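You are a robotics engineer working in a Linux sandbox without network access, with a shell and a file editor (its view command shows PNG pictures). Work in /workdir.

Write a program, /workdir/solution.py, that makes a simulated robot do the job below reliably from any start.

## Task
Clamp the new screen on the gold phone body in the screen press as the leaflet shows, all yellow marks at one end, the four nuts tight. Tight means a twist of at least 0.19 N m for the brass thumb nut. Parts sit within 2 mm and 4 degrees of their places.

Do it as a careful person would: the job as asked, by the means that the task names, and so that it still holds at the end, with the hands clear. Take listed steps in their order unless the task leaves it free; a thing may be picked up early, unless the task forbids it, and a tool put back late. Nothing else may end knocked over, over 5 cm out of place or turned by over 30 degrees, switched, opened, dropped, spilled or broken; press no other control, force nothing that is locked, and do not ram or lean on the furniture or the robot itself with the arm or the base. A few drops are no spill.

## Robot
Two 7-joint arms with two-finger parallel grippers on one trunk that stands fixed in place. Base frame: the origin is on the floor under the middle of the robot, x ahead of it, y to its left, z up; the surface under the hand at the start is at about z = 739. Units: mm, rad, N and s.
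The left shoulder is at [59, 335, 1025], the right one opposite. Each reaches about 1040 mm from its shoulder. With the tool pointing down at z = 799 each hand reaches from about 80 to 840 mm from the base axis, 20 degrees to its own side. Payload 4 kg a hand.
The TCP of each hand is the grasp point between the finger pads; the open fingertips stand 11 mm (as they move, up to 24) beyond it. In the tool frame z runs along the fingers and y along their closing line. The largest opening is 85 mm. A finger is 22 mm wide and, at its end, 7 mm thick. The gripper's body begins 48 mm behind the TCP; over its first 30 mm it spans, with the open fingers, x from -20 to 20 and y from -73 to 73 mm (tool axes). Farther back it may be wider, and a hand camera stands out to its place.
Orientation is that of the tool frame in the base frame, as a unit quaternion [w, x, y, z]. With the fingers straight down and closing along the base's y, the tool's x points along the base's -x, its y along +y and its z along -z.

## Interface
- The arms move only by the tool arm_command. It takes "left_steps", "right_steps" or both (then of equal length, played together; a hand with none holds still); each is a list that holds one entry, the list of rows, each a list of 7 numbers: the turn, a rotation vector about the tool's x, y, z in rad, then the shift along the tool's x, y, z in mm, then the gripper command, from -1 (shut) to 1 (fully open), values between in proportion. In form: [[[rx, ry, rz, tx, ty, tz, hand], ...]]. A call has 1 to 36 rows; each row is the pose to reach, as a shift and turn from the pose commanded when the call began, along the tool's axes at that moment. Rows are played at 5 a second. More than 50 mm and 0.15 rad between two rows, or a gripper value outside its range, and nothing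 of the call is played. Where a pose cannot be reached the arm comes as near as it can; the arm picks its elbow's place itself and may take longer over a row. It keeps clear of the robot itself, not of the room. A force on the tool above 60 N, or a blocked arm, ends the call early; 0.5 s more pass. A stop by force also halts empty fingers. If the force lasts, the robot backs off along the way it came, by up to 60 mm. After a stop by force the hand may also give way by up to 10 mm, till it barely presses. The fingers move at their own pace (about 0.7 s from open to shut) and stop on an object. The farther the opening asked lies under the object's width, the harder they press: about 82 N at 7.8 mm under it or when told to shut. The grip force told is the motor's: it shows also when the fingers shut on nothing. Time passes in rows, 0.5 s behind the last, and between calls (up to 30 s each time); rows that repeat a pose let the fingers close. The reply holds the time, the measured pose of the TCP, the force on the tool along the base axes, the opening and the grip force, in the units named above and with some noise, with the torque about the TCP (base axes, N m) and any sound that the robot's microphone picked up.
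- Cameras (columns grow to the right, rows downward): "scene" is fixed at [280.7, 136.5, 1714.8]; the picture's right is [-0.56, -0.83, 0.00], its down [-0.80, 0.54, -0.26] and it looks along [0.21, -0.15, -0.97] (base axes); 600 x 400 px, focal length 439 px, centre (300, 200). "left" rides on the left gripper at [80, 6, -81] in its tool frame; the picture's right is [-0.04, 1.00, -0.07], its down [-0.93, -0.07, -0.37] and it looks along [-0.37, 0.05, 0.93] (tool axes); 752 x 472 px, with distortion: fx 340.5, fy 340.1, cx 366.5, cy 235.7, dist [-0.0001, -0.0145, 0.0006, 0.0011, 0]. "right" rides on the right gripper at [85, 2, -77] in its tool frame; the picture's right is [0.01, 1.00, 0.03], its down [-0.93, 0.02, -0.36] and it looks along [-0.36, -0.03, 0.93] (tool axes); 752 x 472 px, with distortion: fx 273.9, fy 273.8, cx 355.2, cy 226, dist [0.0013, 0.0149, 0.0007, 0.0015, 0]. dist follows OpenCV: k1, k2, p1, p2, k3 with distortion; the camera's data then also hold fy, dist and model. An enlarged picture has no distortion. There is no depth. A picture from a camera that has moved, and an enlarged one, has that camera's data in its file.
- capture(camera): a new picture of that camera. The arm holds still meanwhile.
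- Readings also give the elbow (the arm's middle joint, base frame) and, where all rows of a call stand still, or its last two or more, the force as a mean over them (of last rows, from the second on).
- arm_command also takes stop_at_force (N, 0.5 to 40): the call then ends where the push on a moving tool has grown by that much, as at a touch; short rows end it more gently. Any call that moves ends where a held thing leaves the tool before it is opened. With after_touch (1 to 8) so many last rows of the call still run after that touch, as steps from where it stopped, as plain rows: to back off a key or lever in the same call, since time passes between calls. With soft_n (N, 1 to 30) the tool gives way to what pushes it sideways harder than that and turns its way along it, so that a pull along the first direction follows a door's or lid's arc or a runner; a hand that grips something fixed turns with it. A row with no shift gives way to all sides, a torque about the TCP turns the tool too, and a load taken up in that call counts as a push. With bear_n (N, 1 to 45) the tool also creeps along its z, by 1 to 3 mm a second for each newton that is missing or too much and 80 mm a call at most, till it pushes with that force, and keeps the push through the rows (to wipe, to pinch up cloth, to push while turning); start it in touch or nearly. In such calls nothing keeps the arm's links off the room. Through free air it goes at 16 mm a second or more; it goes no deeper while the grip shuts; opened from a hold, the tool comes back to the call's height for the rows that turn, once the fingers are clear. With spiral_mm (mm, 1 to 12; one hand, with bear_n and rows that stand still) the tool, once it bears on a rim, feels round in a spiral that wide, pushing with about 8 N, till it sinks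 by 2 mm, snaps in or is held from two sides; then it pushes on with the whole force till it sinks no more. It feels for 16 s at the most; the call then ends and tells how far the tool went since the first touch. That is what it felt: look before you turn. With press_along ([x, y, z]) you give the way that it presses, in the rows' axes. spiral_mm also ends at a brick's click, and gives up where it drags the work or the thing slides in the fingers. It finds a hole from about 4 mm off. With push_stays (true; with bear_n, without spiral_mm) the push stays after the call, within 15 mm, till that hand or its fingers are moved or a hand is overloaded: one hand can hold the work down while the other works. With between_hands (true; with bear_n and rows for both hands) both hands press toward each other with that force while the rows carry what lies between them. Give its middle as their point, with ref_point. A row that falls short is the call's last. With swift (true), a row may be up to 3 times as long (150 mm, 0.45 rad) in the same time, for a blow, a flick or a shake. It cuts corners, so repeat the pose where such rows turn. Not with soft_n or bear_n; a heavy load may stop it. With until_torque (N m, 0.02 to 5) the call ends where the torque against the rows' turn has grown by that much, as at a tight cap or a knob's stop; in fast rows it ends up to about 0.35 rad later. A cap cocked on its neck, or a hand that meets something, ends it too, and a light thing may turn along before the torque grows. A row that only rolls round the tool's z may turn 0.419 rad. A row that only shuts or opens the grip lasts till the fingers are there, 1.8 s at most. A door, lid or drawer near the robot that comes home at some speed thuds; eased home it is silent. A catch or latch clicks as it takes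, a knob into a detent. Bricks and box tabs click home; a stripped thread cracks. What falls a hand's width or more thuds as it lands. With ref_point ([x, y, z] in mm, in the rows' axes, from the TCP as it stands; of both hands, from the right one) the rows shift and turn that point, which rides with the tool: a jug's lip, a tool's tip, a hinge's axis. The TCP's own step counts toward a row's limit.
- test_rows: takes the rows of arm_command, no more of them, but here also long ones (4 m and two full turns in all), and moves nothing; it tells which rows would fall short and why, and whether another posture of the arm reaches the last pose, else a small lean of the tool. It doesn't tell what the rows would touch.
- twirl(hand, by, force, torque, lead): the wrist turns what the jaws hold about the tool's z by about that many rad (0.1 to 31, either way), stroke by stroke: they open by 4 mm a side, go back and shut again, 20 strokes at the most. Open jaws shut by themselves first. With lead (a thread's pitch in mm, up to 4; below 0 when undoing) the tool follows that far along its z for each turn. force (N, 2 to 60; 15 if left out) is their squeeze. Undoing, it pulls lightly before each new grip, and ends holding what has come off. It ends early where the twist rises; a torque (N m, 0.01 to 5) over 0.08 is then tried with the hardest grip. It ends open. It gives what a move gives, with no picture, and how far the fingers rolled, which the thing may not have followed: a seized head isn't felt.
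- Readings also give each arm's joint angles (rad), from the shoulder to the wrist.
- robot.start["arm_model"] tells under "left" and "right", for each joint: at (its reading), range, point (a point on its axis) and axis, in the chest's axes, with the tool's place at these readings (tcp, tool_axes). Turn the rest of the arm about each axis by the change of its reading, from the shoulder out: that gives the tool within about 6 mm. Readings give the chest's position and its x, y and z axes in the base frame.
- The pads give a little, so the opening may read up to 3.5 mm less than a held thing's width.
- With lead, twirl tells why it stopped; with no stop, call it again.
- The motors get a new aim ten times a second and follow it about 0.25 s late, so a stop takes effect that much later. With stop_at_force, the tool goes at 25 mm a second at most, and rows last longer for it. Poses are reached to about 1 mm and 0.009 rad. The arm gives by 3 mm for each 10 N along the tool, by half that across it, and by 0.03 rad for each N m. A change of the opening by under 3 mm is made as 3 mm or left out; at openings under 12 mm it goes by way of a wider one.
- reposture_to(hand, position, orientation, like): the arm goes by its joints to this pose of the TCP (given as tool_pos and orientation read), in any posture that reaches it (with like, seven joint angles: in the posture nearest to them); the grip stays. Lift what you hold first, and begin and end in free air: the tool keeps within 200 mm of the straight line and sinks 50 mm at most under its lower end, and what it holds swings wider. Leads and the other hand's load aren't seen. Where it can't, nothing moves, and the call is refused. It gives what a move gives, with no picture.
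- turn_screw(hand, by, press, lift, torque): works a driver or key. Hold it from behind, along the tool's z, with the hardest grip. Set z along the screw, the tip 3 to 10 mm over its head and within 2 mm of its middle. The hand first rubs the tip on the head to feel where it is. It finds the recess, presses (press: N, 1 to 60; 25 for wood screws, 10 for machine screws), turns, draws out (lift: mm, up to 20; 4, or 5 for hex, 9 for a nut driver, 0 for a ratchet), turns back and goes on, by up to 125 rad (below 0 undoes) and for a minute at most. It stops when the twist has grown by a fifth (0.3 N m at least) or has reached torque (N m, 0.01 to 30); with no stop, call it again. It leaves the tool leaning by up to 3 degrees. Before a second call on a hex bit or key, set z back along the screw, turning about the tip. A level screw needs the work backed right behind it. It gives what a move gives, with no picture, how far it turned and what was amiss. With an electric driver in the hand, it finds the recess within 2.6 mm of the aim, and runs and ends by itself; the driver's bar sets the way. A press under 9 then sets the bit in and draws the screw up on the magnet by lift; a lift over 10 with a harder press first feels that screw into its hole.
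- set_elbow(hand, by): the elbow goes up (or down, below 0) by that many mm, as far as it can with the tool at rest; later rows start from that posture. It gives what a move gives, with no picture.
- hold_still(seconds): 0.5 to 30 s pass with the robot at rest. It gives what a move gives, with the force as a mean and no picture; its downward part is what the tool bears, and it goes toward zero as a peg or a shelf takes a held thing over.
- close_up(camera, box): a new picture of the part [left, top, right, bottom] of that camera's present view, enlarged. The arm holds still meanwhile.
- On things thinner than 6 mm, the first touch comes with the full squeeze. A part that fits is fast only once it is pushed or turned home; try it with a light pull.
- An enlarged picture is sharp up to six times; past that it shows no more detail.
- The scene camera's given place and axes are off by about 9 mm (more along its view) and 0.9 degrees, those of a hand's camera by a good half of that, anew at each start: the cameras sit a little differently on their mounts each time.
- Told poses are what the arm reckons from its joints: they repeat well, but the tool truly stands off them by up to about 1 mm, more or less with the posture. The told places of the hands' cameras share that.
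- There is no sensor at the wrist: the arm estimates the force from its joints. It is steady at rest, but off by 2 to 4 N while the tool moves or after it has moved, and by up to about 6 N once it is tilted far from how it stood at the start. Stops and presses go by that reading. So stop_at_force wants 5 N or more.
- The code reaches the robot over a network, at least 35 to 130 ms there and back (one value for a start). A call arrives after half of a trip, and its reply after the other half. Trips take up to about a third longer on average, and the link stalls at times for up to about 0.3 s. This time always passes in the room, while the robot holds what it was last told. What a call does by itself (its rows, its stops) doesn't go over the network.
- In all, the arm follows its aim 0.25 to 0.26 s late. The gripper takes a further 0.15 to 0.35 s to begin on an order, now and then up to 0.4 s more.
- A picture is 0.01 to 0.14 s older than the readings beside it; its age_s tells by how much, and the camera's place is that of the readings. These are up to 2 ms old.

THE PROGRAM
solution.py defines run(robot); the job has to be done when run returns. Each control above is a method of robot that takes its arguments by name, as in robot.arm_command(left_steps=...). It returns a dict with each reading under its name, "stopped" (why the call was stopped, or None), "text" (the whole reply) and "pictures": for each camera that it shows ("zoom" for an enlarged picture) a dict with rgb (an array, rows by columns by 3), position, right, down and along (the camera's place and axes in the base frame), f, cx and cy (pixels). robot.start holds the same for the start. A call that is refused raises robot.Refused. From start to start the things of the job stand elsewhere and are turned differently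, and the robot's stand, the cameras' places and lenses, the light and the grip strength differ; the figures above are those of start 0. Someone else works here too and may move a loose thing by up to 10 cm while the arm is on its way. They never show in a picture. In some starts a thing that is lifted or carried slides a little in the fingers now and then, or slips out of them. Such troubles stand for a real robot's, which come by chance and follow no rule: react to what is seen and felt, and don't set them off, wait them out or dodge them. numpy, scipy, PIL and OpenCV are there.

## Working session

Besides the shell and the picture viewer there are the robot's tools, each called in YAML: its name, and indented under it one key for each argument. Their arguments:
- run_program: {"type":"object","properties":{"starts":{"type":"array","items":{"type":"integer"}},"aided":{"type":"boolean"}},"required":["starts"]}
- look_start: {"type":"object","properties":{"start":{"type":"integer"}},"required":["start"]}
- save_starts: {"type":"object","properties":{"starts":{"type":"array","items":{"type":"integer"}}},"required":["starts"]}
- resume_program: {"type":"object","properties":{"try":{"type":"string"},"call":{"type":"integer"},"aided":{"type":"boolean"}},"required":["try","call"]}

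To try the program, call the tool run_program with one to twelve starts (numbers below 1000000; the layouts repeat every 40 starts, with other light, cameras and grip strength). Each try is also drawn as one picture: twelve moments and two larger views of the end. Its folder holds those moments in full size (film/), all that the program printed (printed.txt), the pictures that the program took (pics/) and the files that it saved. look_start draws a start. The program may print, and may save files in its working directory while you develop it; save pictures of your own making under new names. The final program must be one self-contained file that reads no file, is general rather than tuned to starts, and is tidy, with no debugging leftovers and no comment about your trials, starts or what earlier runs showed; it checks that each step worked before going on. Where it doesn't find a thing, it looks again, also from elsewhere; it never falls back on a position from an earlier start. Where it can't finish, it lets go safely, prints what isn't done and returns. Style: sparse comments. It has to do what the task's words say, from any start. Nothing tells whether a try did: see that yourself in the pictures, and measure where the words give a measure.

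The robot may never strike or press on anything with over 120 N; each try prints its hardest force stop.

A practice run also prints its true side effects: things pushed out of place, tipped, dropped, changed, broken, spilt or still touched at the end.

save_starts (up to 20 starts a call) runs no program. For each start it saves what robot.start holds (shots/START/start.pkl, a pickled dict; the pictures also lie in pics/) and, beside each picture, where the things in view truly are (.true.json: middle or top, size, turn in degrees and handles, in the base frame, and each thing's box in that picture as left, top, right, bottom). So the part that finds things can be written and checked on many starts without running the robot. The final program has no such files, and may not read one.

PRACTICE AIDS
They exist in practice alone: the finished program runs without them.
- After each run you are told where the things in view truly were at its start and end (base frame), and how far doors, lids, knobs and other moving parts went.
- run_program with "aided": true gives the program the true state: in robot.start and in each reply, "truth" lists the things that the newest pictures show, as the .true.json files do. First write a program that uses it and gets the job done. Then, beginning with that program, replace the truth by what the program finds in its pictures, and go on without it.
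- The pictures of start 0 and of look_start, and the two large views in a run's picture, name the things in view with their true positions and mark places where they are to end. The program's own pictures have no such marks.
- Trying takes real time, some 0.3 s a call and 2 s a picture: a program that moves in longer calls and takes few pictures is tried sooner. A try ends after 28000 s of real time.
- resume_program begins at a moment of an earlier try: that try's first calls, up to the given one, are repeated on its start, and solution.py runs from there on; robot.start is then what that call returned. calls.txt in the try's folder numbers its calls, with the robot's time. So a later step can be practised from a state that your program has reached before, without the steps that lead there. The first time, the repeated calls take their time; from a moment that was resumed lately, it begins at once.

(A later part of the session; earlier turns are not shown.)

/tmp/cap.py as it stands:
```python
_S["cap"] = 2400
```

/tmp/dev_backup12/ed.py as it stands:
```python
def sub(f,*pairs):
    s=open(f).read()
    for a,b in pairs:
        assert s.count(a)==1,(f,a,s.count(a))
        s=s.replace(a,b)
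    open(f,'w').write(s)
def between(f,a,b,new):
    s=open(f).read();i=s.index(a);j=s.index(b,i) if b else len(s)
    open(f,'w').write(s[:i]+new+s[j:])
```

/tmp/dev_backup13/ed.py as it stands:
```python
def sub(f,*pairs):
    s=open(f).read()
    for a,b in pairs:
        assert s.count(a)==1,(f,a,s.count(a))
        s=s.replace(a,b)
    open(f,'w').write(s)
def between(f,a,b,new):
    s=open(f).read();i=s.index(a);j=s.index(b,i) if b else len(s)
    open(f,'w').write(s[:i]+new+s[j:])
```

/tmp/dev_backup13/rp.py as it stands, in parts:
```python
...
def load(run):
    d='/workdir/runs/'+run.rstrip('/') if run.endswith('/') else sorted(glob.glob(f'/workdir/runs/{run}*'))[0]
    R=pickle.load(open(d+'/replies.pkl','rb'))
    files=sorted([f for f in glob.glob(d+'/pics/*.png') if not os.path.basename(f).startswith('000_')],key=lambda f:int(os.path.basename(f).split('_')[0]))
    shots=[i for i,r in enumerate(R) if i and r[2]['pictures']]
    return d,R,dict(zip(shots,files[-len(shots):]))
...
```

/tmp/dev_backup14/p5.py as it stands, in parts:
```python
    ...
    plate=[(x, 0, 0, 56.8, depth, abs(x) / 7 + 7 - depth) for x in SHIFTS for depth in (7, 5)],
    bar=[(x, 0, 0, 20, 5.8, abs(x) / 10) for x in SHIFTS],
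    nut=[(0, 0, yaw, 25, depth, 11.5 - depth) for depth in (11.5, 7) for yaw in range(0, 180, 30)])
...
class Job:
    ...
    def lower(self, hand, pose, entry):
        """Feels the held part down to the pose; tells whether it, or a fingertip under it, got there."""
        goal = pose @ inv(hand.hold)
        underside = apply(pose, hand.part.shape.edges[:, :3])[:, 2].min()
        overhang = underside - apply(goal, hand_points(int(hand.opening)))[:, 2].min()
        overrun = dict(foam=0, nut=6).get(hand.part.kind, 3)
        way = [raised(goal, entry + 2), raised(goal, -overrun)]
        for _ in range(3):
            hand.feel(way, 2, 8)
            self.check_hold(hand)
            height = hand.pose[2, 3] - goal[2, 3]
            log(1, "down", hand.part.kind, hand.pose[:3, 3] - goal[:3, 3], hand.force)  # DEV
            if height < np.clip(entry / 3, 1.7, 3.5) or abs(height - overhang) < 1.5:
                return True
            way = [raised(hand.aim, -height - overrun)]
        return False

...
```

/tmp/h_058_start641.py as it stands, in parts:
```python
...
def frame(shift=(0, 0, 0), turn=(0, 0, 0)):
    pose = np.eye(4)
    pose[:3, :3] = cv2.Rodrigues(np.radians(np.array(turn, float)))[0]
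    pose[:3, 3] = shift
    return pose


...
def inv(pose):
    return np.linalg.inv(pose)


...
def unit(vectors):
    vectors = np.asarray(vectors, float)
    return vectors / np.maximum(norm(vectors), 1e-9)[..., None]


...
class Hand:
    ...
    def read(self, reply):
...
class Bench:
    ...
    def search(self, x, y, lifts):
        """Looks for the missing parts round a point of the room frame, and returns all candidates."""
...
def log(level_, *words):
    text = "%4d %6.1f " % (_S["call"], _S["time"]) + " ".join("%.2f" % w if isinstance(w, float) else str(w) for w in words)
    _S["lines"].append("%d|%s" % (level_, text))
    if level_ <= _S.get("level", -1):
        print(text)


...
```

View /tmp/m.png

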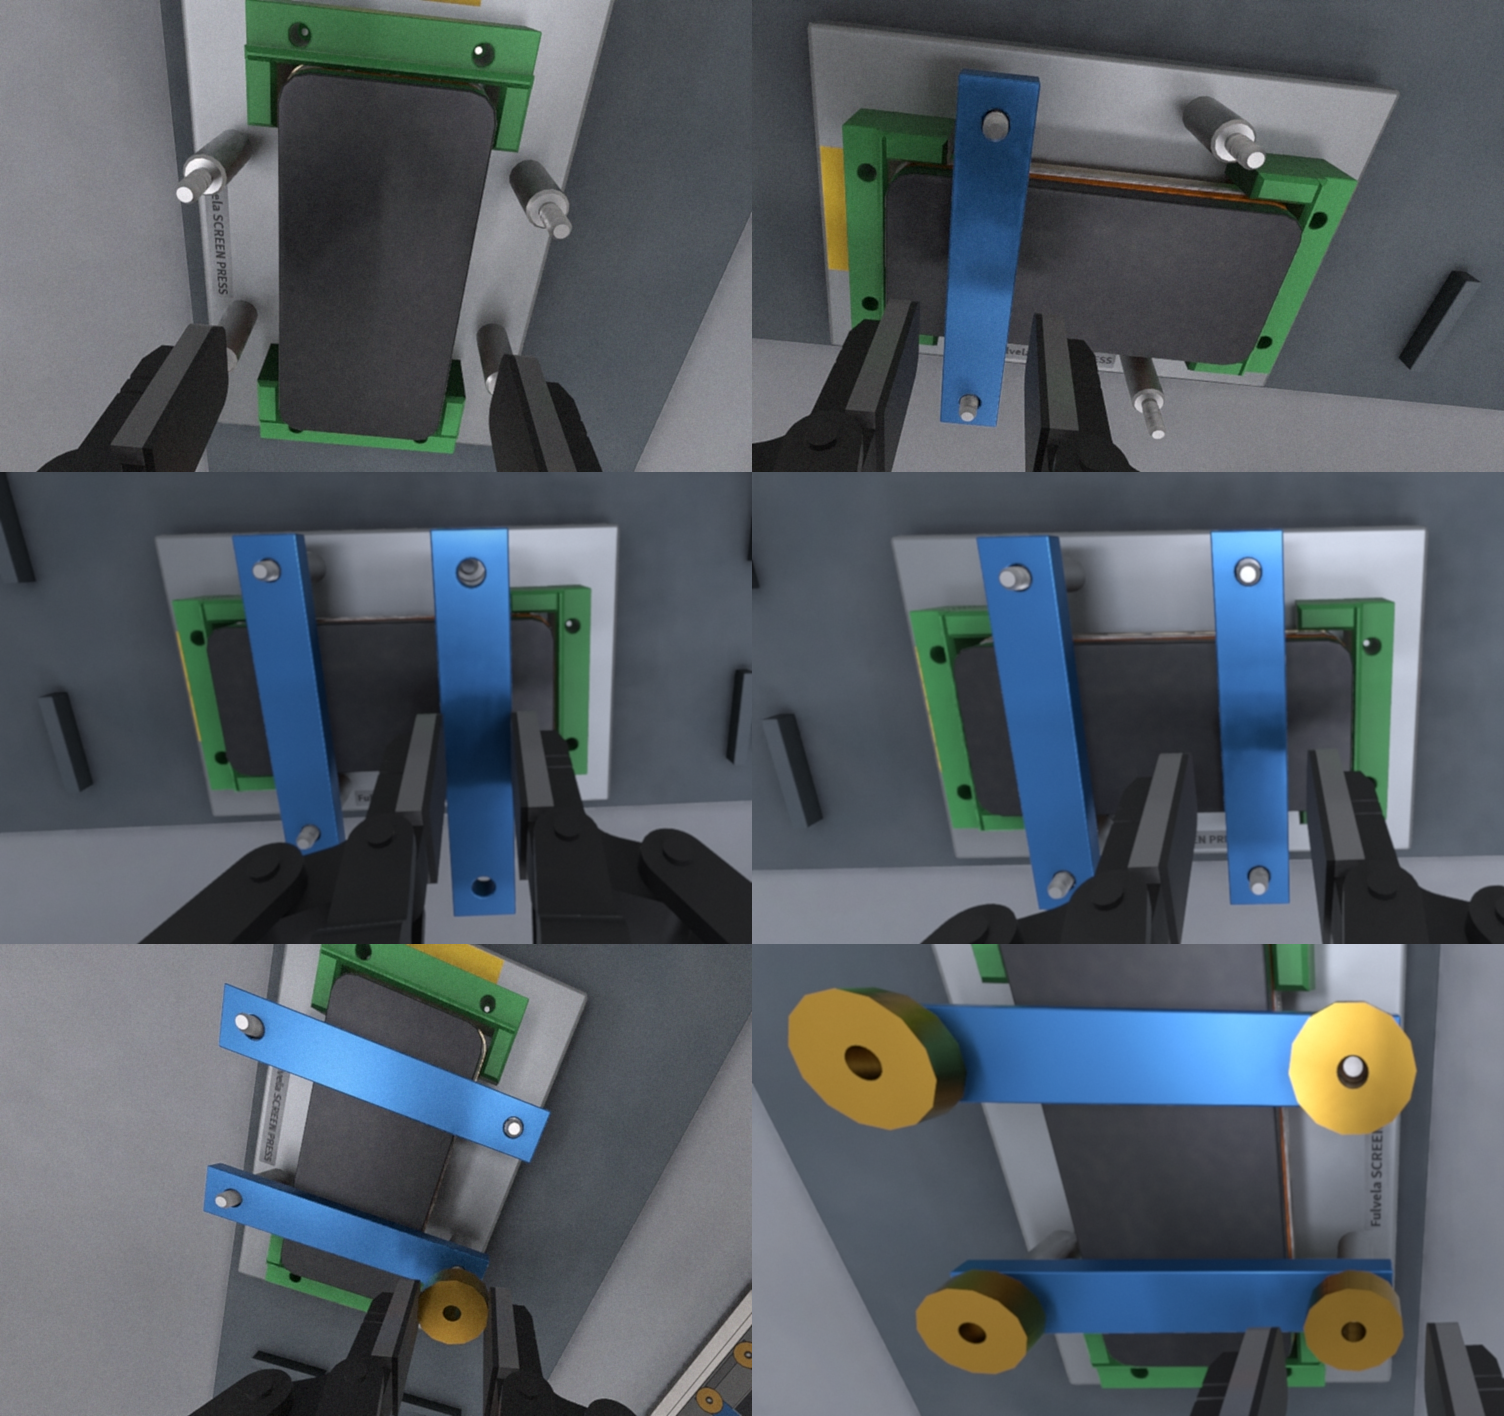

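```bash
cd /workdir && python - <<'E'
import pickle,glob,os,re,numpy as np
for d in sorted(glob.glob('runs/0[123]*')):
    if not os.path.exists(d+'/replies.pkl') or not os.path.exists(d+'/log.txt'): continue
    R=pickle.load(open(d+'/replies.pkl','rb'))
    if not R[0][2].get('truth'): continue
    L=open(d+'/log.txt').read()
    pl=re.findall(r'\| *(\d+) +[\d.]+ placed plate',L);bars=re.findall(r'\| *(\d+) +[\d.]+ placed bar',L)
    if not pl or len(bars)<2: continue
    seq=[];last=None
    for i in range(int(pl[-1]),len(R)):
        if not R[i][2]['pictures']: continue
        T={t['name']:t for t in R[i][2].get('truth') or []}
        if 'black pressure plate' in T and 'screen press' in T:
            c=np.array(T['screen press']['centre'][:2])
            v=tuple((np.array(T['black pressure plate']['centre'][:2])-c).astype(int).tolist())
            if v!=last: seq.append('%d:%s'%(i,v));last=v
    print(os.path.basename(d),'bars',bars[-2:],' '.join(seq))
E
```

```text
013_start3 bars ['159', '174'] 145:(-1, 0) 224:(0, 0)
014_start1 bars ['173', '188'] 159:(0, 0)
014_start19 bars ['212', '227'] 149:(1, -1) 171:(0, 0) 183:(1, 0) 189:(1, 1) 249:(1, 0) 271:(0, 0) 357:(0, 1)
015_start4 bars ['264', '436'] 234:(0, 0) 494:(1, 0) 505:(0, 0) 546:(0, 1) 560:(1, 1) 573:(0, 1) 587:(2, 1) 589:(1, 1) 600:(0, 1) 614:(2, 2) 616:(2, 1) 627:(0, 0) 643:(1, 2) 655:(0, 1) 741:(0, 2) 809:(2, 2) 822:(1, 1) 838:(2, 2) 844:(0, 0) 860:(2, 0) 874:(0, 1) 922:(2, 2) 924:(1, 2) 928:(-1, 0) 944:(2, 0) 946:(1, 0) 956:(0, 0) 971:(0, -1) 988:(-3, -1) 990:(-3, 0) 993:(2, -1) 1010:(4, 2) 1025:(1, 0) 1042:(3, 3) 1044:(2, 3) 1052:(0, 1) 1076:(1, 1) 1089:(1, 0) 1102:(0, 1) 1115:(1, 1) 1127:(2, 3) 1135:(0, -2) 1158:(1, 2) 1170:(-1, 0) 1198:(-3, -2) 1200:(-2, -2) 1212:(0, 0) 1229:(1, 3) 1242:(1, 1) 1259:(1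, 3) 1272:(0, 0) 1295:(1, 3) 1302:(1, 4) 1317:(1, 3) 1322:(1, 4) 1336:(-1, 1) 1377:(-3, 2) 1379:(-2, 2) 1384:(-3, 2) 1394:(-1, 2) 1624:(-3, 2) 1722:(-4, 1) 1724:(-3, 2) 1735:(-2, 2) 1815:(2, 3) 1823:(0, 1) 1845:(2, 4) 1847:(1, 3) 1855:(0, 1) 1878:(2, 3) 1880:(2, 2) 1890:(1, 1) 1913:(1, 3) 1915:(1, 2) 1925:(1, 1) 1948:(1, 3) 1950:(1, 2) 1960:(0, 2) 1983:(-4, 0) 1996:(0, 2) 2019:(1, 3) 2026:(-1, 2)
016_start17 bars ['145', '160'] 131:(0, 0) 567:(0, -1)
016_start8 bars ['161', '176'] 147:(0, 0) 234:(1, 0)
017_start17 bars ['197', '212'] 183:(0, -1) 197:(0, 1) 293:(-1, 0) 343:(0, 0) 429:(-1, 0) 479:(0, 0)
017_start19 bars ['151', '166'] 137:(1, -1) 151:(0, 1) 166:(0, -1) 249:(0, 0)
017_start5 bars ['156', '171'] 142:(0, 0) 218:(-1, 0) 286:(0, 0)
017_start6 bars ['143', '158'] 129:(0, 1) 143:(0, 0) 263:(1, 0) 365:(0, 0)
023_start10 bars ['259', '271'] 147:(1, 0)
023_start4 bars ['241', '253'] 146:(0, -1) 311:(0, 0)
024_start12 bars ['472', '484'] 427:(1, 0) 715:(0, 0) 819:(0, -1)
024_start15 bars ['451', '531'] 423:(1, 1) 687:(0, 1) 772:(1, 1) 868:(1, 2)
024_start3 bars ['347', '384'] 318:(-1, 0) 445:(0, 0) 624:(0, -1) 650:(-1, -1)
025_start18 bars ['259', '289'] 231:(1, -1)
032_start34 bars ['163', '178'] 149:(0, 0)
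032_start39 bars ['165', '180'] 151:(0, -1) 165:(0, -2) 284:(1, -1) 335:(0, -1) 388:(0, -2)
033_start30 bars ['144', '159'] 130:(1, 0) 206:(1, -1) 265:(1, 0)
033_start32 bars ['158', '185'] 144:(0, 0)
033_start33 bars ['177', '192'] 163:(1, -1) 249:(1, 0)
033_start34 bars ['143', '158'] 129:(1, 1) 245:(1, 0) 314:(1, 1)
033_start36 bars ['145', '160'] 130:(0, 0) 228:(0, 1) 345:(1, 1) 435:(0, 1)
033_start39 bars ['145', '160'] 131:(0, 1) 215:(0, 0) 266:(0, 1) 375:(0, 0)
033_start99842 bars ['164', '179'] 150:(1, -1) 254:(1, 0) 301:(0, 0) 397:(0, -1)
```

```bash
cd /workdir && for r in 058_start641 058_start648 058_start733 058_start650 058_start673 058_start729 058_start716 058_start736; do echo $r; awk '/placed plate/{f=1} /plan nut/{f=0} f' runs/$r/log.txt | grep -E -A2 "down bar|sight bar" | grep -vE "press|^--" | grep -E "sight|down|move \w+ 1 " | cut -c1-150; done
```

```text
058_start641
1| 202  420.5 sight bar 0.91 c1.00 [0.69 0.15 3.24] [ 0.22 -1.08  0.05] 
1| 204  422.3 sight bar 0.91 c1.00 [-0.12  0.19 -0.33] [ 0.04  0.03 -0.08] 
1| 205  425.8 down bar [ 0.13 -0.32  0.54] [-4.1 -0.9  7.5]
2| 206  427.9   move right 1 err [ 0.23 -0.32  3.54] [0.07 0.18 0.16] F [-1.5  0.1  2. ] open 28.9 T 0.00 roll 208/208 
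1| 217  447.1 sight bar 0.87 c1.00 [-0.45  0.6   0.41] [ 0.22  0.22 -0.2 ] 
1| 219  448.7 sight bar 0.90 c1.00 [-0.07  0.04  0.06] [ 0.19  0.12 -0.01] 
1| 220  451.9 down bar [-0.15 -0.33 -0.75] [ 0.7 -1.7  3.7]
2| 221  453.2   move left 1 err [-0.21  0.37 -0.83] [ 0.42  0.17 -0.01] F [ 0.5 -0.2  2.1] open 28.9 T 0.19 roll 232/219 
058_start648
1| 158  275.0 sight bar 0.93 c1.00 [-0.06  0.29  2.92] [ 0.09 -0.52 -0.02] 
1| 160  276.3 sight bar 0.96 c1.00 [ 0.3  -0.04  0.84] [ 0.33 -0.3   0.07] 
1| 161  279.4 down bar [0.65 0.28 0.44] [-1.7 -0.5  6.3]
2| 162  281.0   move right 1 err [ 0.55 -0.02  3.34] [ 0.02  0.27 -0.41] F [-0.4  0.6  1.2] open 26.8 T -0.09 roll 217/208 
1| 173  300.4 sight bar 0.80 c1.00 [-1.03  0.48  0.6 ] [-0.66  0.45 -0.1 ] 
1| 175  301.9 sight bar 0.85 c1.00 [-0.07  0.28  0.62] [-0.68 -0.72  0.03] 
1| 176  305.1 down bar [ 0.52 -0.34  0.39] [-0.9 -1.2  3.4]
2| 177  306.2   move left 1 err [-0.44  0.47  0.47] [ 0.02 -0.13 -0.08] F [ 0.6 -2.2  2.4] open 26.8 T 0.08 roll 216/220 
058_start733
1| 144  254.5 sight bar 0.91 c1.00 [ 0.19 -0.03  1.56] [-0.48 -0.34  0.03] 
1| 146  256.0 sight bar 0.94 c1.00 [0.18 0.06 0.66] [-0.2  -0.24 -0.07] 
1| 147  258.9 down bar [ 0.24 -0.05 -0.03] [-3.1 -0.6  3.4]
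2| 148  260.1   move left 1 err [0.57 0.47 0.38] [-0.05  0.1  -0.03] F [-2.6 -0.9  4.2] open 27.5 T -0.10 roll 206/211 
1| 159  278.8 sight bar 0.94 c1.00 [0.63 0.32 1.72] [-0.2  -0.55 -0.09] 
1| 161  281.8 sight bar 0.92 c1.00 [ 0.65 -0.04  0.16] [ 0.19 -0.17 -0.05] 
1| 162  284.7 down bar [-0.25  0.27 -0.26] [-7.1 -1.6  5. ]
2| 163  286.3   move right 1 err [-0.25  0.07  2.84] [-0.23  0.04  0.29] F [-1.6 -0.8  0.1] open 27.5 T 0.14 roll 199/202 
058_start650
1| 163  299.7 sight bar 0.94 c1.00 [1.44 0.08 2.24] [-0.71 -0.58 -0.09] 
1| 165  302.0 sight bar 0.96 c1.00 [0.3  0.4  0.51] [-0.06 -0.08  0.07] 
1| 166  305.0 down bar [0.91 0.27 0.9 ] [-1.3 -1.9  3. ]
2| 167  306.6   move right 1 err [0.64 0.09 2.83] [-0.11 -0.04  0.01] F [ 0.2 -1.  -1.6] open 26.9 T 0.16 roll 212/208 
1| 178  326.9 sight bar 0.98 c1.00 [-0.06 -0.21  2.73] [ 0.4  -0.51  0.79] 
1| 180  328.2 sight bar 0.97 c1.00 [ 0.21  0.58 -0.11] [ 0.11 -0.3   0.06] 
1| 181  331.2 down bar [ 0.18 -0.07 -0.02] [-0.7  0.2  5.4]
2| 182  332.4   move left 1 err [-0.18 -0.35  0.78] [0.08 0.16 0.16] F [-0.4  0.8  4.7] open 26.9 T -0.05 roll 213/216 
058_start673
1| 160  296.3 sight bar 0.89 c1.00 [ 0.82 -0.14  2.33] [-0.56 -0.9   0.16] 
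1| 162  297.9 sight bar 0.91 c1.00 [ 0.38 -0.23 -0.11] [ 0.04 -0.3  -0.02] 
1| 163  301.1 down bar [0.11 0.03 0.44] [-1.7 -0.5  3.5]
2| 164  302.7   move right 1 err [-0.02  0.02  2.51] [-0.17 -0.02 -0.06] F [-0.4 -0.1 -1.2] open 28.3 T 0.06 roll 189/207 
1| 175  322.1 sight bar 0.87 c1.00 [0.07 0.11 0.69] [-0.27  0.19  0.33] 
1| 177  325.5 sight bar 0.82 c1.00 [ 0.2  -0.51 -0.36] [ 0.25 -0.12  0.05] 
1| 178  328.5 down bar [0.22 0.02 0.59] [0.3 2.1 3.7]
2| 179  330.1   move left 1 err [-0.34  0.11  2.11] [ 0.12 -0.39  0.08] F [ 0.2  1.6 -0.2] open 28.3 T -0.23 roll 221/224 
058_start729
1| 156  275.6 sight bar 0.92 c1.00 [ 0.43 -0.14  2.34] [-0.55 -0.84  0.08] 
1| 158  277.1 sight bar 0.93 c1.00 [-0.   -0.32  0.12] [-1.03 -0.25 -0.04] 
1| 159  280.3 down bar [0.54 0.21 0.07] [-2.1 -1.4  2.5]
2| 160  281.9   move right 1 err [0.28 0.14 2.15] [ 0.08  0.28 -0.14] F [-1.2 -0.6 -1.3] open 29.4 T -0.11 roll 211/214 
1| 171  301.5 sight bar 0.89 c1.00 [0.06 0.31 0.25] [-0.63 -0.03  0.12] 
1| 173  302.9 sight bar 0.92 c1.00 [ 0.4  -0.02  1.33] [ 0.56 -1.05 -0.18] 
1| 174  306.3 down bar [ 0.25 -0.18  0.41] [-0.5 -0.1  5.3]
2| 175  307.8   move left 1 err [-0.03 -0.13  2.29] [ 0.05  0.52 -0.02] F [-0.2 -0.6  0.7] open 29.4 T 0.01 roll 205/213 
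058_start716
1| 158  260.0 sight bar 0.76 c1.00 [0.6  0.08 1.35] [ 0.9  -0.53 -0.27] 
1| 160  261.4 sight bar 0.77 c1.00 [0.01 0.23 0.09] [-0.2  -0.07  0.13] 
1| 161  264.5 down bar [ 0.77 -0.07  0.14] [0.1 0.3 5.3]
2| 162  266.4   move left 1 err [ 0.44 -0.05  2.2 ] [-0.14 -0.06 -0.07] F [0.  0.2 0.6] open 27.2 T 0.17 roll 209/216 
1| 173  285.2 sight bar 0.97 c1.00 [1.   0.02 2.07] [ 0.26 -0.71  0.25] 
1| 175  286.5 sight bar 0.96 c1.00 [-0.17 -0.31 -0.15] [ 0.26 -0.05  0.04] 
1| 176  289.8 down bar [0.93 0.24 0.75] [ 0.6 -2.3  1.6]
2| 177  291.0   move right 1 err [-1.1  0.2  0. ] [0.12 0.01 0.46] F [-0.2 -1.6  0. ] open 26.4 T 0.07 roll 203/203 
058_start736
1| 141  247.0 sight bar 0.94 c1.00 [0.97 0.2  2.1 ] [-0.13 -0.36 -0.3 ] 
1| 143  248.3 sight bar 0.93 c1.00 [ 0.15 -0.18  0.29] [-0.02 -0.22  0.06] 
1| 144  251.4 down bar [ 0.41 -0.09 -0.48] [ 1.1 -0.3  5.3]
2| 145  253.0   move left 1 err [-0.11  0.14  1.56] [-0.11  0.04  0.02] F [0.8 0.2 2.6] open 26.9 T 0.20 roll 205/206 
1| 156  271.6 sight bar 0.98 c1.00 [0.7  0.06 1.61] [ 1.71 -0.82 -0.18] 
1| 158  273.0 sight bar 0.92 c1.00 [-0.42 -0.36 -0.62] [ 0.27  0.02 -0.05] 
1| 159  276.2 down bar [0.38 0.18 1.12] [0.1 0.2 4.4]
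2| 160  277.9   move right 1 err [0.27 0.13 2.89] [0.01 0.12 0.03] F [ 0.6 -0.1  0.7] open 26.9 T -0.01 roll 209/209 
```

```bash
cd /workdir && python - <<'E'
import glob,re,numpy as np
from collections import defaultdict
np.set_printoptions(precision=2,suppress=True,linewidth=200)
V=lambda s:np.array([float(x) for x in re.search(r'\[(.*?)\]',s).group(1).split()])
A=defaultdict(list);Z=defaultdict(list)
for f in glob.glob('runs/05[789]_*/log.txt'):
    L=open(f).read().split('\n');sights=[]
    for i,l in enumerate(L):
        if ' gripped ' in l or 'bunched' in l: sights=[];g=l
        if ' sight ' in l and 'foam' not in l: sights.append(V(l))
        m=re.search(r' down (\w+) ',l)
        if m:
            mv=[x for x in L[i-6:i] if ' move ' in x]
            if len(mv)<2: continue
            side=mv[-1].split('move ')[1].split()[0]
            after=[x for x in L[i+1:i+2] if ' move ' in x]
            A[m.group(1),side].append(np.r_[V(mv[-2])[:2],V(l)[:2],V(after[0])[:2] if after else (0,0)])
            if sights: Z[m.group(1)].append([np.sum(sights,0)[2],float(re.findall(r'\[(.*?)\]',g)[-1].split()[2])])
for k in sorted(A): v=np.array(A[k]);print(k,len(v),'free/touch/after mean',np.median(v,0),'std',v.std(0))
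for k in Z: v=np.array(Z[k]);print(k,'in-hand z, tool z err at grip',np.median(v,0),v.std(0),v[:,0].min(),v[:,0].max())
E
```

```text
('bar', 'left') 14 free/touch/after mean [-0.03  0.01  0.24 -0.15 -0.08 -0.07] std [0.33 0.27 0.27 0.16 0.32 0.28]
('bar', 'right') 14 free/touch/after mean [ 0.22 -0.04  0.46  0.2   0.15  0.05] std [0.61 0.25 0.4  0.19 0.42 0.15]
('body', 'left') 12 free/touch/after mean [-0.06  0.01  0.6  -0.45  0.3  -0.14] std [0.38 0.29 0.34 0.19 0.48 0.39]
('body', 'right') 3 free/touch/after mean [ 0.03 -0.27  0.54 -0.08  0.28 -0.06] std [0.01 0.39 0.07 0.39 0.08 0.29]
('foam', 'right') 14 free/touch/after mean [-0.28 -0.15 -0.05 -0.18 -0.04 -0.07] std [0.41 0.27 0.38 0.24 0.28 0.19]
('mould', 'left') 17 free/touch/after mean [-0.01  0.03  0.35 -0.19  0.14 -0.04] std [0.17 0.31 0.21 0.3  0.21 0.29]
('mould', 'right') 15 free/touch/after mean [ 0.03 -0.08  0.14 -0.07  0.    0.  ] std [0.29 0.4  0.28 0.32 0.27 0.23]
('nut', 'left') 28 free/touch/after mean [-0.06  0.08 -0.01 -0.07  0.09  0.1 ] std [0.56 0.32 0.29 0.27 0.5  0.34]
('nut', 'right') 28 free/touch/after mean [-0.11 -0.07 -0.01  0.01  0.25  0.25] std [0.51 0.26 0.25 0.33 0.4  0.51]
('plate', 'left') 2 free/touch/after mean [ 0.26  0.53  0.45 -0.36  0.27 -0.2 ] std [0.11 0.1  0.26 0.06 0.24 0.09]
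('plate', 'right') 13 free/touch/after mean [-0.14 -0.12  0.61  0.28  0.33  0.19] std [0.34 0.3  0.3  0.25 0.33 0.26]
('screen', 'left') 17 free/touch/after mean [-0.03  0.2   0.63 -0.21  0.33  0.  ] std [0.29 0.29 0.26 0.27 0.25 0.23]
mould in-hand z, tool z err at grip [ 0.01 -0.03] [0.92 0.47] -3.27 1.29
body in-hand z, tool z err at grip [ 0.36 -0.38] [2.1  0.55] -7.1899999999999995 1.68
screen in-hand z, tool z err at grip [ 0.14 -0.29] [0.96 0.79] -2.49 1.3199999999999998
plate in-hand z, tool z err at grip [ 0.49 -0.07] [1.12 0.34] -2.22 2.21
bar in-hand z, tool z err at grip [ 1.9  -0.65] [0.94 0.61] -0.27 3.76
nut in-hand z, tool z err at grip [-0.38 -0.16] [1.09 0.83] -4.04 2.0300000000000002
```

```bash
cd /workdir && python - <<'E'
import sys;sys.path.insert(0,'dev')
from ed import sub
sub('dev/p5.py',("bar=[(x, 0, 0, 20, 5.8, abs(x) / 10)","bar=[(x, 0, 0, 20, 4.5, abs(x) / 10)"),
('''        goal = pose @ inv(hand.hold)
        underside =''','''        goal = pose @ inv(hand.hold)
        if hand.part.kind not in ("foam", "nut"):
            # The arm gives outward as it bears down.
            goal = frame(0.35 * unit((hand.shoulder - goal[:3, 3]) * (1, 1, 0))) @ goal
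        underside ='''))
E
python build.py /tmp/cap.py
```

```text
1826 lines
```

run_program:
  starts: [520002,530003,570021,641,648,560017]
  aided: true

```text
start 520002: the program ran to its end; ended at 962 s after 430 calls; force stops 0; side effects: none; picture: runs/062_start520002/film.png
truly, at the start (base frame, mm): green mould end middle [770.0, -58.0, 765.0], turned 173.0 degrees; blue clamp bar middle [706.0, 173.0, 764.0], turned 81.0 degrees; green mould end middle [758.0, -163.0, 765.0], turned 173.0 degrees; blue clamp bar middle [655.0, -375.0, 764.0], turned 90.0 degrees; gold phone body middle [657.0, 89.0, 764.0], turned 82.0 degrees; new white screen middle [743.0, 74.0, 761.0], turned 80.0 degrees; orange foam pad middle [614.0, -271.0, 759.0], turned -97.0 degrees; black pressure plate middle [702.0, -282.0, 764.0], turned 83.0 degrees; brass thumb nut middle [688.0, 230.0, 760.0], turned -20.0 degrees; brass thumb nut middle [744.0, 211.0, 760.0], turned -29.0 degrees; brass thumb nut middle [605.0, -415.0, 760.0], turned 159.0 degrees; brass thumb nut middle [679.0, -440.0, 760.0], turned -175.0 degrees; screen press middle [659.0, -98.0, 782.0], turned -97.0 degrees; grey job board middle [688.0, -102.0, 753.0], turned -97.0 degrees; blue contact plate middle [577.0, -562.0, 762.0], turned -104.0 degrees
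truly, at the end (base frame, mm): green mould end middle [651.0, -162.0, 779.0], turned -97.0 degrees; blue clamp bar middle [655.0, -131.0, 801.0], turned 83.0 degrees; green mould end middle [667.0, -33.0, 779.0], turned 83.0 degrees; blue clamp bar middle [664.0, -64.0, 801.0], turned 83.0 degrees; gold phone body middle [659.0, -97.0, 776.0], turned -97.0 degrees; new white screen middle [659.0, -98.0, 782.0], turned -97.0 degrees; orange foam pad middle [659.0, -99.0, 786.0], turned -96.0 degrees; black pressure plate middle [658.0, -99.0, 793.0], turned 83.0 degrees; brass thumb nut middle [714.0, -70.0, 813.0], turned -37.0 degrees; brass thumb nut middle [613.0, -58.0, 813.0], turned -25.0 degrees; brass thumb nut middle [706.0, -137.0, 813.0], turned -78.0 degrees; brass thumb nut middle [605.0, -125.0, 813.0], turned -79.0 degrees; blue contact plate middle [577.0, -562.0, 762.0], turned -104.0 degrees; test fixture middle [563.0, -692.0, 771.0], turned -104.0 degrees; green radio board middle [651.0, -581.0, 762.0], turned -104.0 degrees; beige job board middle [586.0, -698.0, 754.0], turned -104.0 degrees
Trying the nut again: it slipped out of the fingers
Trying the nut again: it slipped out of the fingers
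 430  962.4 end: real 1853 cpu 42 retries 2

start 530003: the program ran to its end; ended at 738 s after 356 calls; force stops 0; side effects: none; picture: runs/062_start530003/film.png
truly, at the start (base frame, mm): green mould end middle [660.0, -2.0, 768.0], turned -175.0 degrees; blue clamp bar middle [558.0, 229.0, 768.0], turned -84.0 degrees; green mould end middle [652.0, -100.0, 768.0], turned -6.0 degrees; blue clamp bar middle [565.0, -326.0, 768.0], turned 91.0 degrees; gold phone body middle [612.0, -227.0, 767.0], turned 78.0 degrees; new white screen middle [612.0, 131.0, 765.0], turned -111.0 degrees; orange foam pad middle [524.0, -228.0, 764.0], turned -89.0 degrees; black pressure plate middle [507.0, 133.0, 768.0], turned -127.0 degrees; brass thumb nut middle [529.0, 278.0, 763.0], turned 151.0 degrees; brass thumb nut middle [574.0, 293.0, 763.0], turned -159.0 degrees; brass thumb nut middle [520.0, -370.0, 763.0], turned 110.0 degrees; brass thumb nut middle [605.0, -362.0, 763.0], turned 173.0 degrees; screen press middle [547.0, -49.0, 785.0], turned -89.0 degrees; blue contact plate middle [537.0, -505.0, 766.0], turned -107.0 degrees; grey job board middle [576.0, -48.0, 756.0], turned -89.0 degrees; leaflet middle [790.0, -162.0, 882.0], turned -90.0 degrees
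truly, at the end (base frame, mm): green mould end middle [546.0, 16.0, 782.0], turned 90.0 degrees; blue clamp bar middle [546.0, -15.0, 804.0], turned -90.0 degrees; green mould end middle [548.0, -112.0, 782.0], turned -89.0 degrees; blue clamp bar middle [548.0, -81.0, 804.0], turned 91.0 degrees; gold phone body middle [546.0, -48.0, 779.0], turned -89.0 degrees; new white screen middle [546.0, -49.0, 785.0], turned -89.0 degrees; orange foam pad middle [547.0, -49.0, 789.0], turned -89.0 degrees; black pressure plate middle [546.0, -48.0, 796.0], turned -89.0 degrees; brass thumb nut middle [596.0, -14.0, 815.0], turned 174.0 degrees; brass thumb nut middle [496.0, -16.0, 815.0], turned -139.0 degrees; brass thumb nut middle [497.0, -82.0, 815.0], turned -130.0 degrees; brass thumb nut middle [597.0, -81.0, 815.0], turned -43.0 degrees; blue contact plate middle [537.0, -505.0, 766.0], turned -107.0 degrees; test fixture middle [515.0, -643.0, 776.0], turned -107.0 degrees; green radio board middle [615.0, -530.0, 766.0], turned -107.0 degrees; beige job board middle [540.0, -651.0, 758.0], turned -107.0 degrees
 356  738.1 end: real 1214 cpu 16 retries 0

start 570021: the program ran to its end; ended at 827 s after 384 calls; force stops 0; side effects: none; picture: runs/062_start570021/film.png
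truly, at the start (base frame, mm): green mould end middle [661.0, 151.0, 754.0], turned -6.0 degrees; blue clamp bar middle [541.0, 356.0, 754.0], turned 80.0 degrees; green mould end middle [681.0, 6.0, 754.0], turned -179.0 degrees; blue clamp bar middle [604.0, -218.0, 754.0], turned -85.0 degrees; gold phone body middle [646.0, -96.0, 753.0], turned 114.0 degrees; new white screen middle [613.0, 260.0, 751.0], turned -92.0 degrees; orange foam pad middle [555.0, -120.0, 750.0], turned -85.0 degrees; black pressure plate middle [502.0, 242.0, 754.0], turned -79.0 degrees; brass thumb nut middle [518.0, 396.0, 749.0], turned -9.0 degrees; brass thumb nut middle [575.0, 431.0, 749.0], turned -80.0 degrees; brass thumb nut middle [576.0, -261.0, 749.0], turned 73.0 degrees; brass thumb nut middle [644.0, -261.0, 749.0], turned 45.0 degrees; screen press middle [564.0, 66.0, 770.0], turned -85.0 degrees; grey job board middle [593.0, 69.0, 743.0], turned -85.0 degrees; blue contact plate middle [557.0, -413.0, 752.0], turned -85.0 degrees; leaflet middle [839.0, 179.0, 868.0], turned -87.0 degrees
truly, at the end (base frame, mm): green mould end middle [559.0, 127.0, 767.0], turned 95.0 degrees; blue clamp bar middle [560.0, 99.0, 788.0], turned 95.0 degrees; green mould end middle [569.0, 6.0, 767.0], turned -85.0 degrees; blue clamp bar middle [568.0, 35.0, 788.0], turned -85.0 degrees; gold phone body middle [564.0, 67.0, 764.0], turned -85.0 degrees; new white screen middle [564.0, 66.0, 770.0], turned -85.0 degrees; orange foam pad middle [565.0, 67.0, 773.0], turned -85.0 degrees; black pressure plate middle [565.0, 67.0, 780.0], turned -85.0 degrees; brass thumb nut middle [609.0, 103.0, 799.0], turned 73.0 degrees; brass thumb nut middle [513.0, 95.0, 799.0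], turned -4.0 degrees; brass thumb nut middle [519.0, 31.0, 799.0], turned -89.0 degrees; brass thumb nut middle [615.0, 39.0, 799.0], turned -150.0 degrees; blue contact plate middle [557.0, -413.0, 752.0], turned -85.0 degrees; green radio board middle [637.0, -406.0, 752.0], turned -85.0 degrees; test fixture middle [589.0, -546.0, 761.0], turned -85.0 degrees; beige job board middle [614.0, -543.0, 744.0], turned -85.0 degrees
 384  827.3 end: real 1644 cpu 22 retries 0

start 641: the program ran to its end; ended at 1033 s after 460 calls; force stops 0; side effects: none; picture: runs/062_start641/film.png
truly, at the start (base frame, mm): green mould end middle [786.0, -31.0, 749.0], turned -4.0 degrees; blue clamp bar middle [713.0, 200.0, 748.0], turned -94.0 degrees; green mould end middle [779.0, -138.0, 749.0], turned -4.0 degrees; blue clamp bar middle [661.0, -356.0, 748.0], turned 91.0 degrees; gold phone body middle [663.0, 106.0, 747.0], turned 79.0 degrees; new white screen middle [752.0, 101.0, 745.0], turned 94.0 degrees; orange foam pad middle [647.0, -256.0, 743.0], turned -94.0 degrees; black pressure plate middle [731.0, -262.0, 748.0], turned -94.0 degrees; brass thumb nut middle [673.0, 247.0, 743.0], turned -76.0 degrees; brass thumb nut middle [744.0, 236.0, 743.0], turned -101.0 degrees; brass thumb nut middle [650.0, -411.0, 743.0], turned 81.0 degrees; brass thumb nut middle [722.0, -402.0, 743.0], turned 61.0 degrees; blue contact plate middle [605.0, -547.0, 747.0], turned -93.0 degrees; green radio board middle [685.0, -551.0, 746.0], turned -93.0 degrees; screen press middle [682.0, -78.0, 766.0], turned -94.0 degrees; grey job board middle [710.0, -80.0, 737.0], turned -94.0 degrees
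truly, at the end (base frame, mm): green mould end middle [678.0, -143.0, 763.0], turned -94.0 degrees; blue clamp bar middle [679.0, -112.0, 786.0], turned -94.0 degrees; green mould end middle [686.0, -12.0, 763.0], turned 86.0 degrees; blue clamp bar middle [685.0, -43.0, 786.0], turned 86.0 degrees; gold phone body middle [682.0, -78.0, 760.0], turned -94.0 degrees; new white screen middle [682.0, -77.0, 766.0], turned -94.0 degrees; orange foam pad middle [682.0, -78.0, 770.0], turned -93.0 degrees; black pressure plate middle [682.0, -79.0, 777.0], turned -94.0 degrees; brass thumb nut middle [632.0, -40.0, 797.0], turned -43.0 degrees; brass thumb nut middle [735.0, -47.0, 797.0], turned -41.0 degrees; brass thumb nut middle [628.0, -109.0, 797.0], turned -171.0 degrees; brass thumb nut middle [731.0, -115.0, 797.0], turned -154.0 degrees; blue contact plate middle [605.0, -547.0, 747.0], turned -93.0 degrees; green radio board middle [685.0, -551.0, 746.0], turned -93.0 degrees; test fixture middle [618.0, -684.0, 756.0], turned -93.0 degrees
Trying the nut again: the fingers did not get hold
 460 1032.7 end: real 1415 cpu 43 retries 1

start 648: the program ran to its end; ended at 927 s after 406 calls; force stops 0; side effects: none; picture: runs/062_start648/film.png
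truly, at the start (base frame, mm): green mould end middle [765.0, -5.0, 752.0], turned 177.0 degrees; blue clamp bar middle [697.0, 227.0, 752.0], turned -92.0 degrees; green mould end middle [769.0, -103.0, 752.0], turned 171.0 degrees; blue clamp bar middle [681.0, -346.0, 752.0], turned -92.0 degrees; gold phone body middle [635.0, 125.0, 752.0], turned -83.0 degrees; new white screen middle [746.0, 119.0, 750.0], turned 92.0 degrees; orange foam pad middle [644.0, -243.0, 748.0], turned -92.0 degrees; black pressure plate middle [733.0, -245.0, 752.0], turned -92.0 degrees; brass thumb nut middle [674.0, 287.0, 747.0], turned 135.0 degrees; brass thumb nut middle [719.0, 273.0, 747.0], turned 168.0 degrees; brass thumb nut middle [630.0, -388.0, 747.0], turned 9.0 degrees; brass thumb nut middle [719.0, -416.0, 747.0], turned 163.0 degrees; blue contact plate middle [611.0, -521.0, 751.0], turned -95.0 degrees; screen press middle [674.0, -59.0, 768.0], turned -92.0 degrees; grey job board middle [704.0, -60.0, 742.0], turned -92.0 degrees; green radio board middle [692.0, -528.0, 751.0], turned -95.0 degrees
truly, at the end (base frame, mm): green mould end middle [675.0, 0.0, 765.0], turned 88.0 degrees; blue clamp bar middle [672.0, -89.0, 785.0], turned -92.0 degrees; green mould end middle [671.0, -117.0, 765.0], turned -92.0 degrees; blue clamp bar middle [675.0, -28.0, 785.0], turned -92.0 degrees; gold phone body middle [673.0, -59.0, 762.0], turned -92.0 degrees; new white screen middle [673.0, -59.0, 767.0], turned -92.0 degrees; orange foam pad middle [673.0, -59.0, 771.0], turned -92.0 degrees; black pressure plate middle [672.0, -60.0, 777.0], turned -92.0 degrees; brass thumb nut middle [720.0, -30.0, 796.0], turned 70.0 degrees; brass thumb nut middle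 [628.0, -26.0, 796.0], turned 122.0 degrees; brass thumb nut middle [718.0, -91.0, 796.0], turned 82.0 degrees; brass thumb nut middle [626.0, -87.0, 796.0], turned -150.0 degrees; blue contact plate middle [611.0, -521.0, 751.0], turned -95.0 degrees; green radio board middle [692.0, -528.0, 751.0], turned -95.0 degrees; test fixture middle [621.0, -660.0, 761.0], turned -95.0 degrees; beige job board middle [646.0, -662.0, 743.0], turned -95.0 degrees
 406  926.6 end: real 1437 cpu 38 retries 0

start 560017: the program ran to its end; ended at 1079 s after 476 calls; force stops 0; side effects: none; picture: runs/062_start560017/film.png
truly, at the start (base frame, mm): green mould end middle [794.0, 17.0, 759.0], turned -177.0 degrees; blue clamp bar middle [748.0, 253.0, 759.0], turned 93.0 degrees; green mould end middle [795.0, -113.0, 759.0], turned 18.0 degrees; blue clamp bar middle [686.0, -308.0, 759.0], turned -121.0 degrees; gold phone body middle [745.0, -223.0, 759.0], turned 56.0 degrees; new white screen middle [773.0, 153.0, 757.0], turned -94.0 degrees; orange foam pad middle [647.0, -201.0, 755.0], turned -96.0 degrees; black pressure plate middle [677.0, 156.0, 759.0], turned -78.0 degrees; brass thumb nut middle [716.0, 311.0, 754.0], turned -163.0 degrees; brass thumb nut middle [760.0, 301.0, 754.0], turned 103.0 degrees; brass thumb nut middle [644.0, -358.0, 754.0], turned -164.0 degrees; brass thumb nut middle [690.0, -364.0, 754.0], turned -174.0 degrees; white boot stick middle [519.0, -738.0, 769.0], turned -101.0 degrees; test fixture middle [578.0, -611.0, 768.0], turned -101.0 degrees; blue contact plate middle [584.0, -474.0, 758.0], turned -101.0 degrees; red press cover middle [575.0, -749.0, 766.0], turned -101.0 degrees
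truly, at the end (base frame, mm): green mould end middle [698.0, 35.0, 771.0], turned 82.0 degrees; blue clamp bar middle [694.0, 7.0, 792.0], turned 82.0 degrees; green mould end middle [682.0, -80.0, 771.0], turned -98.0 degrees; blue clamp bar middle [685.0, -52.0, 792.0], turned -98.0 degrees; gold phone body middle [690.0, -23.0, 769.0], turned -98.0 degrees; new white screen middle [690.0, -22.0, 774.0], turned -98.0 degrees; orange foam pad middle [690.0, -23.0, 778.0], turned -98.0 degrees; black pressure plate middle [690.0, -23.0, 784.0], turned -98.0 degrees; brass thumb nut middle [739.0, 1.0, 802.0], turned -101.0 degrees; brass thumb nut middle [649.0, 14.0, 802.0], turned -174.0 degrees; brass thumb nut middle [730.0, -59.0, 802.0], turned 26.0 degrees; brass thumb nut middle [640.0, -46.0, 802.0], turned -10.0 degrees; blue contact plate middle [584.0, -474.0, 758.0], turned -101.0 degrees; test fixture middle [578.0, -611.0, 768.0], turned -101.0 degrees; green radio board middle [663.0, -490.0, 758.0], turned -101.0 degrees; beige job board middle [602.0, -616.0, 750.0], turned -101.0 degrees
Trying the mould again: the fingers did not get hold
 476 1078.5 end: real 1791 cpu 30 retries 1
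```

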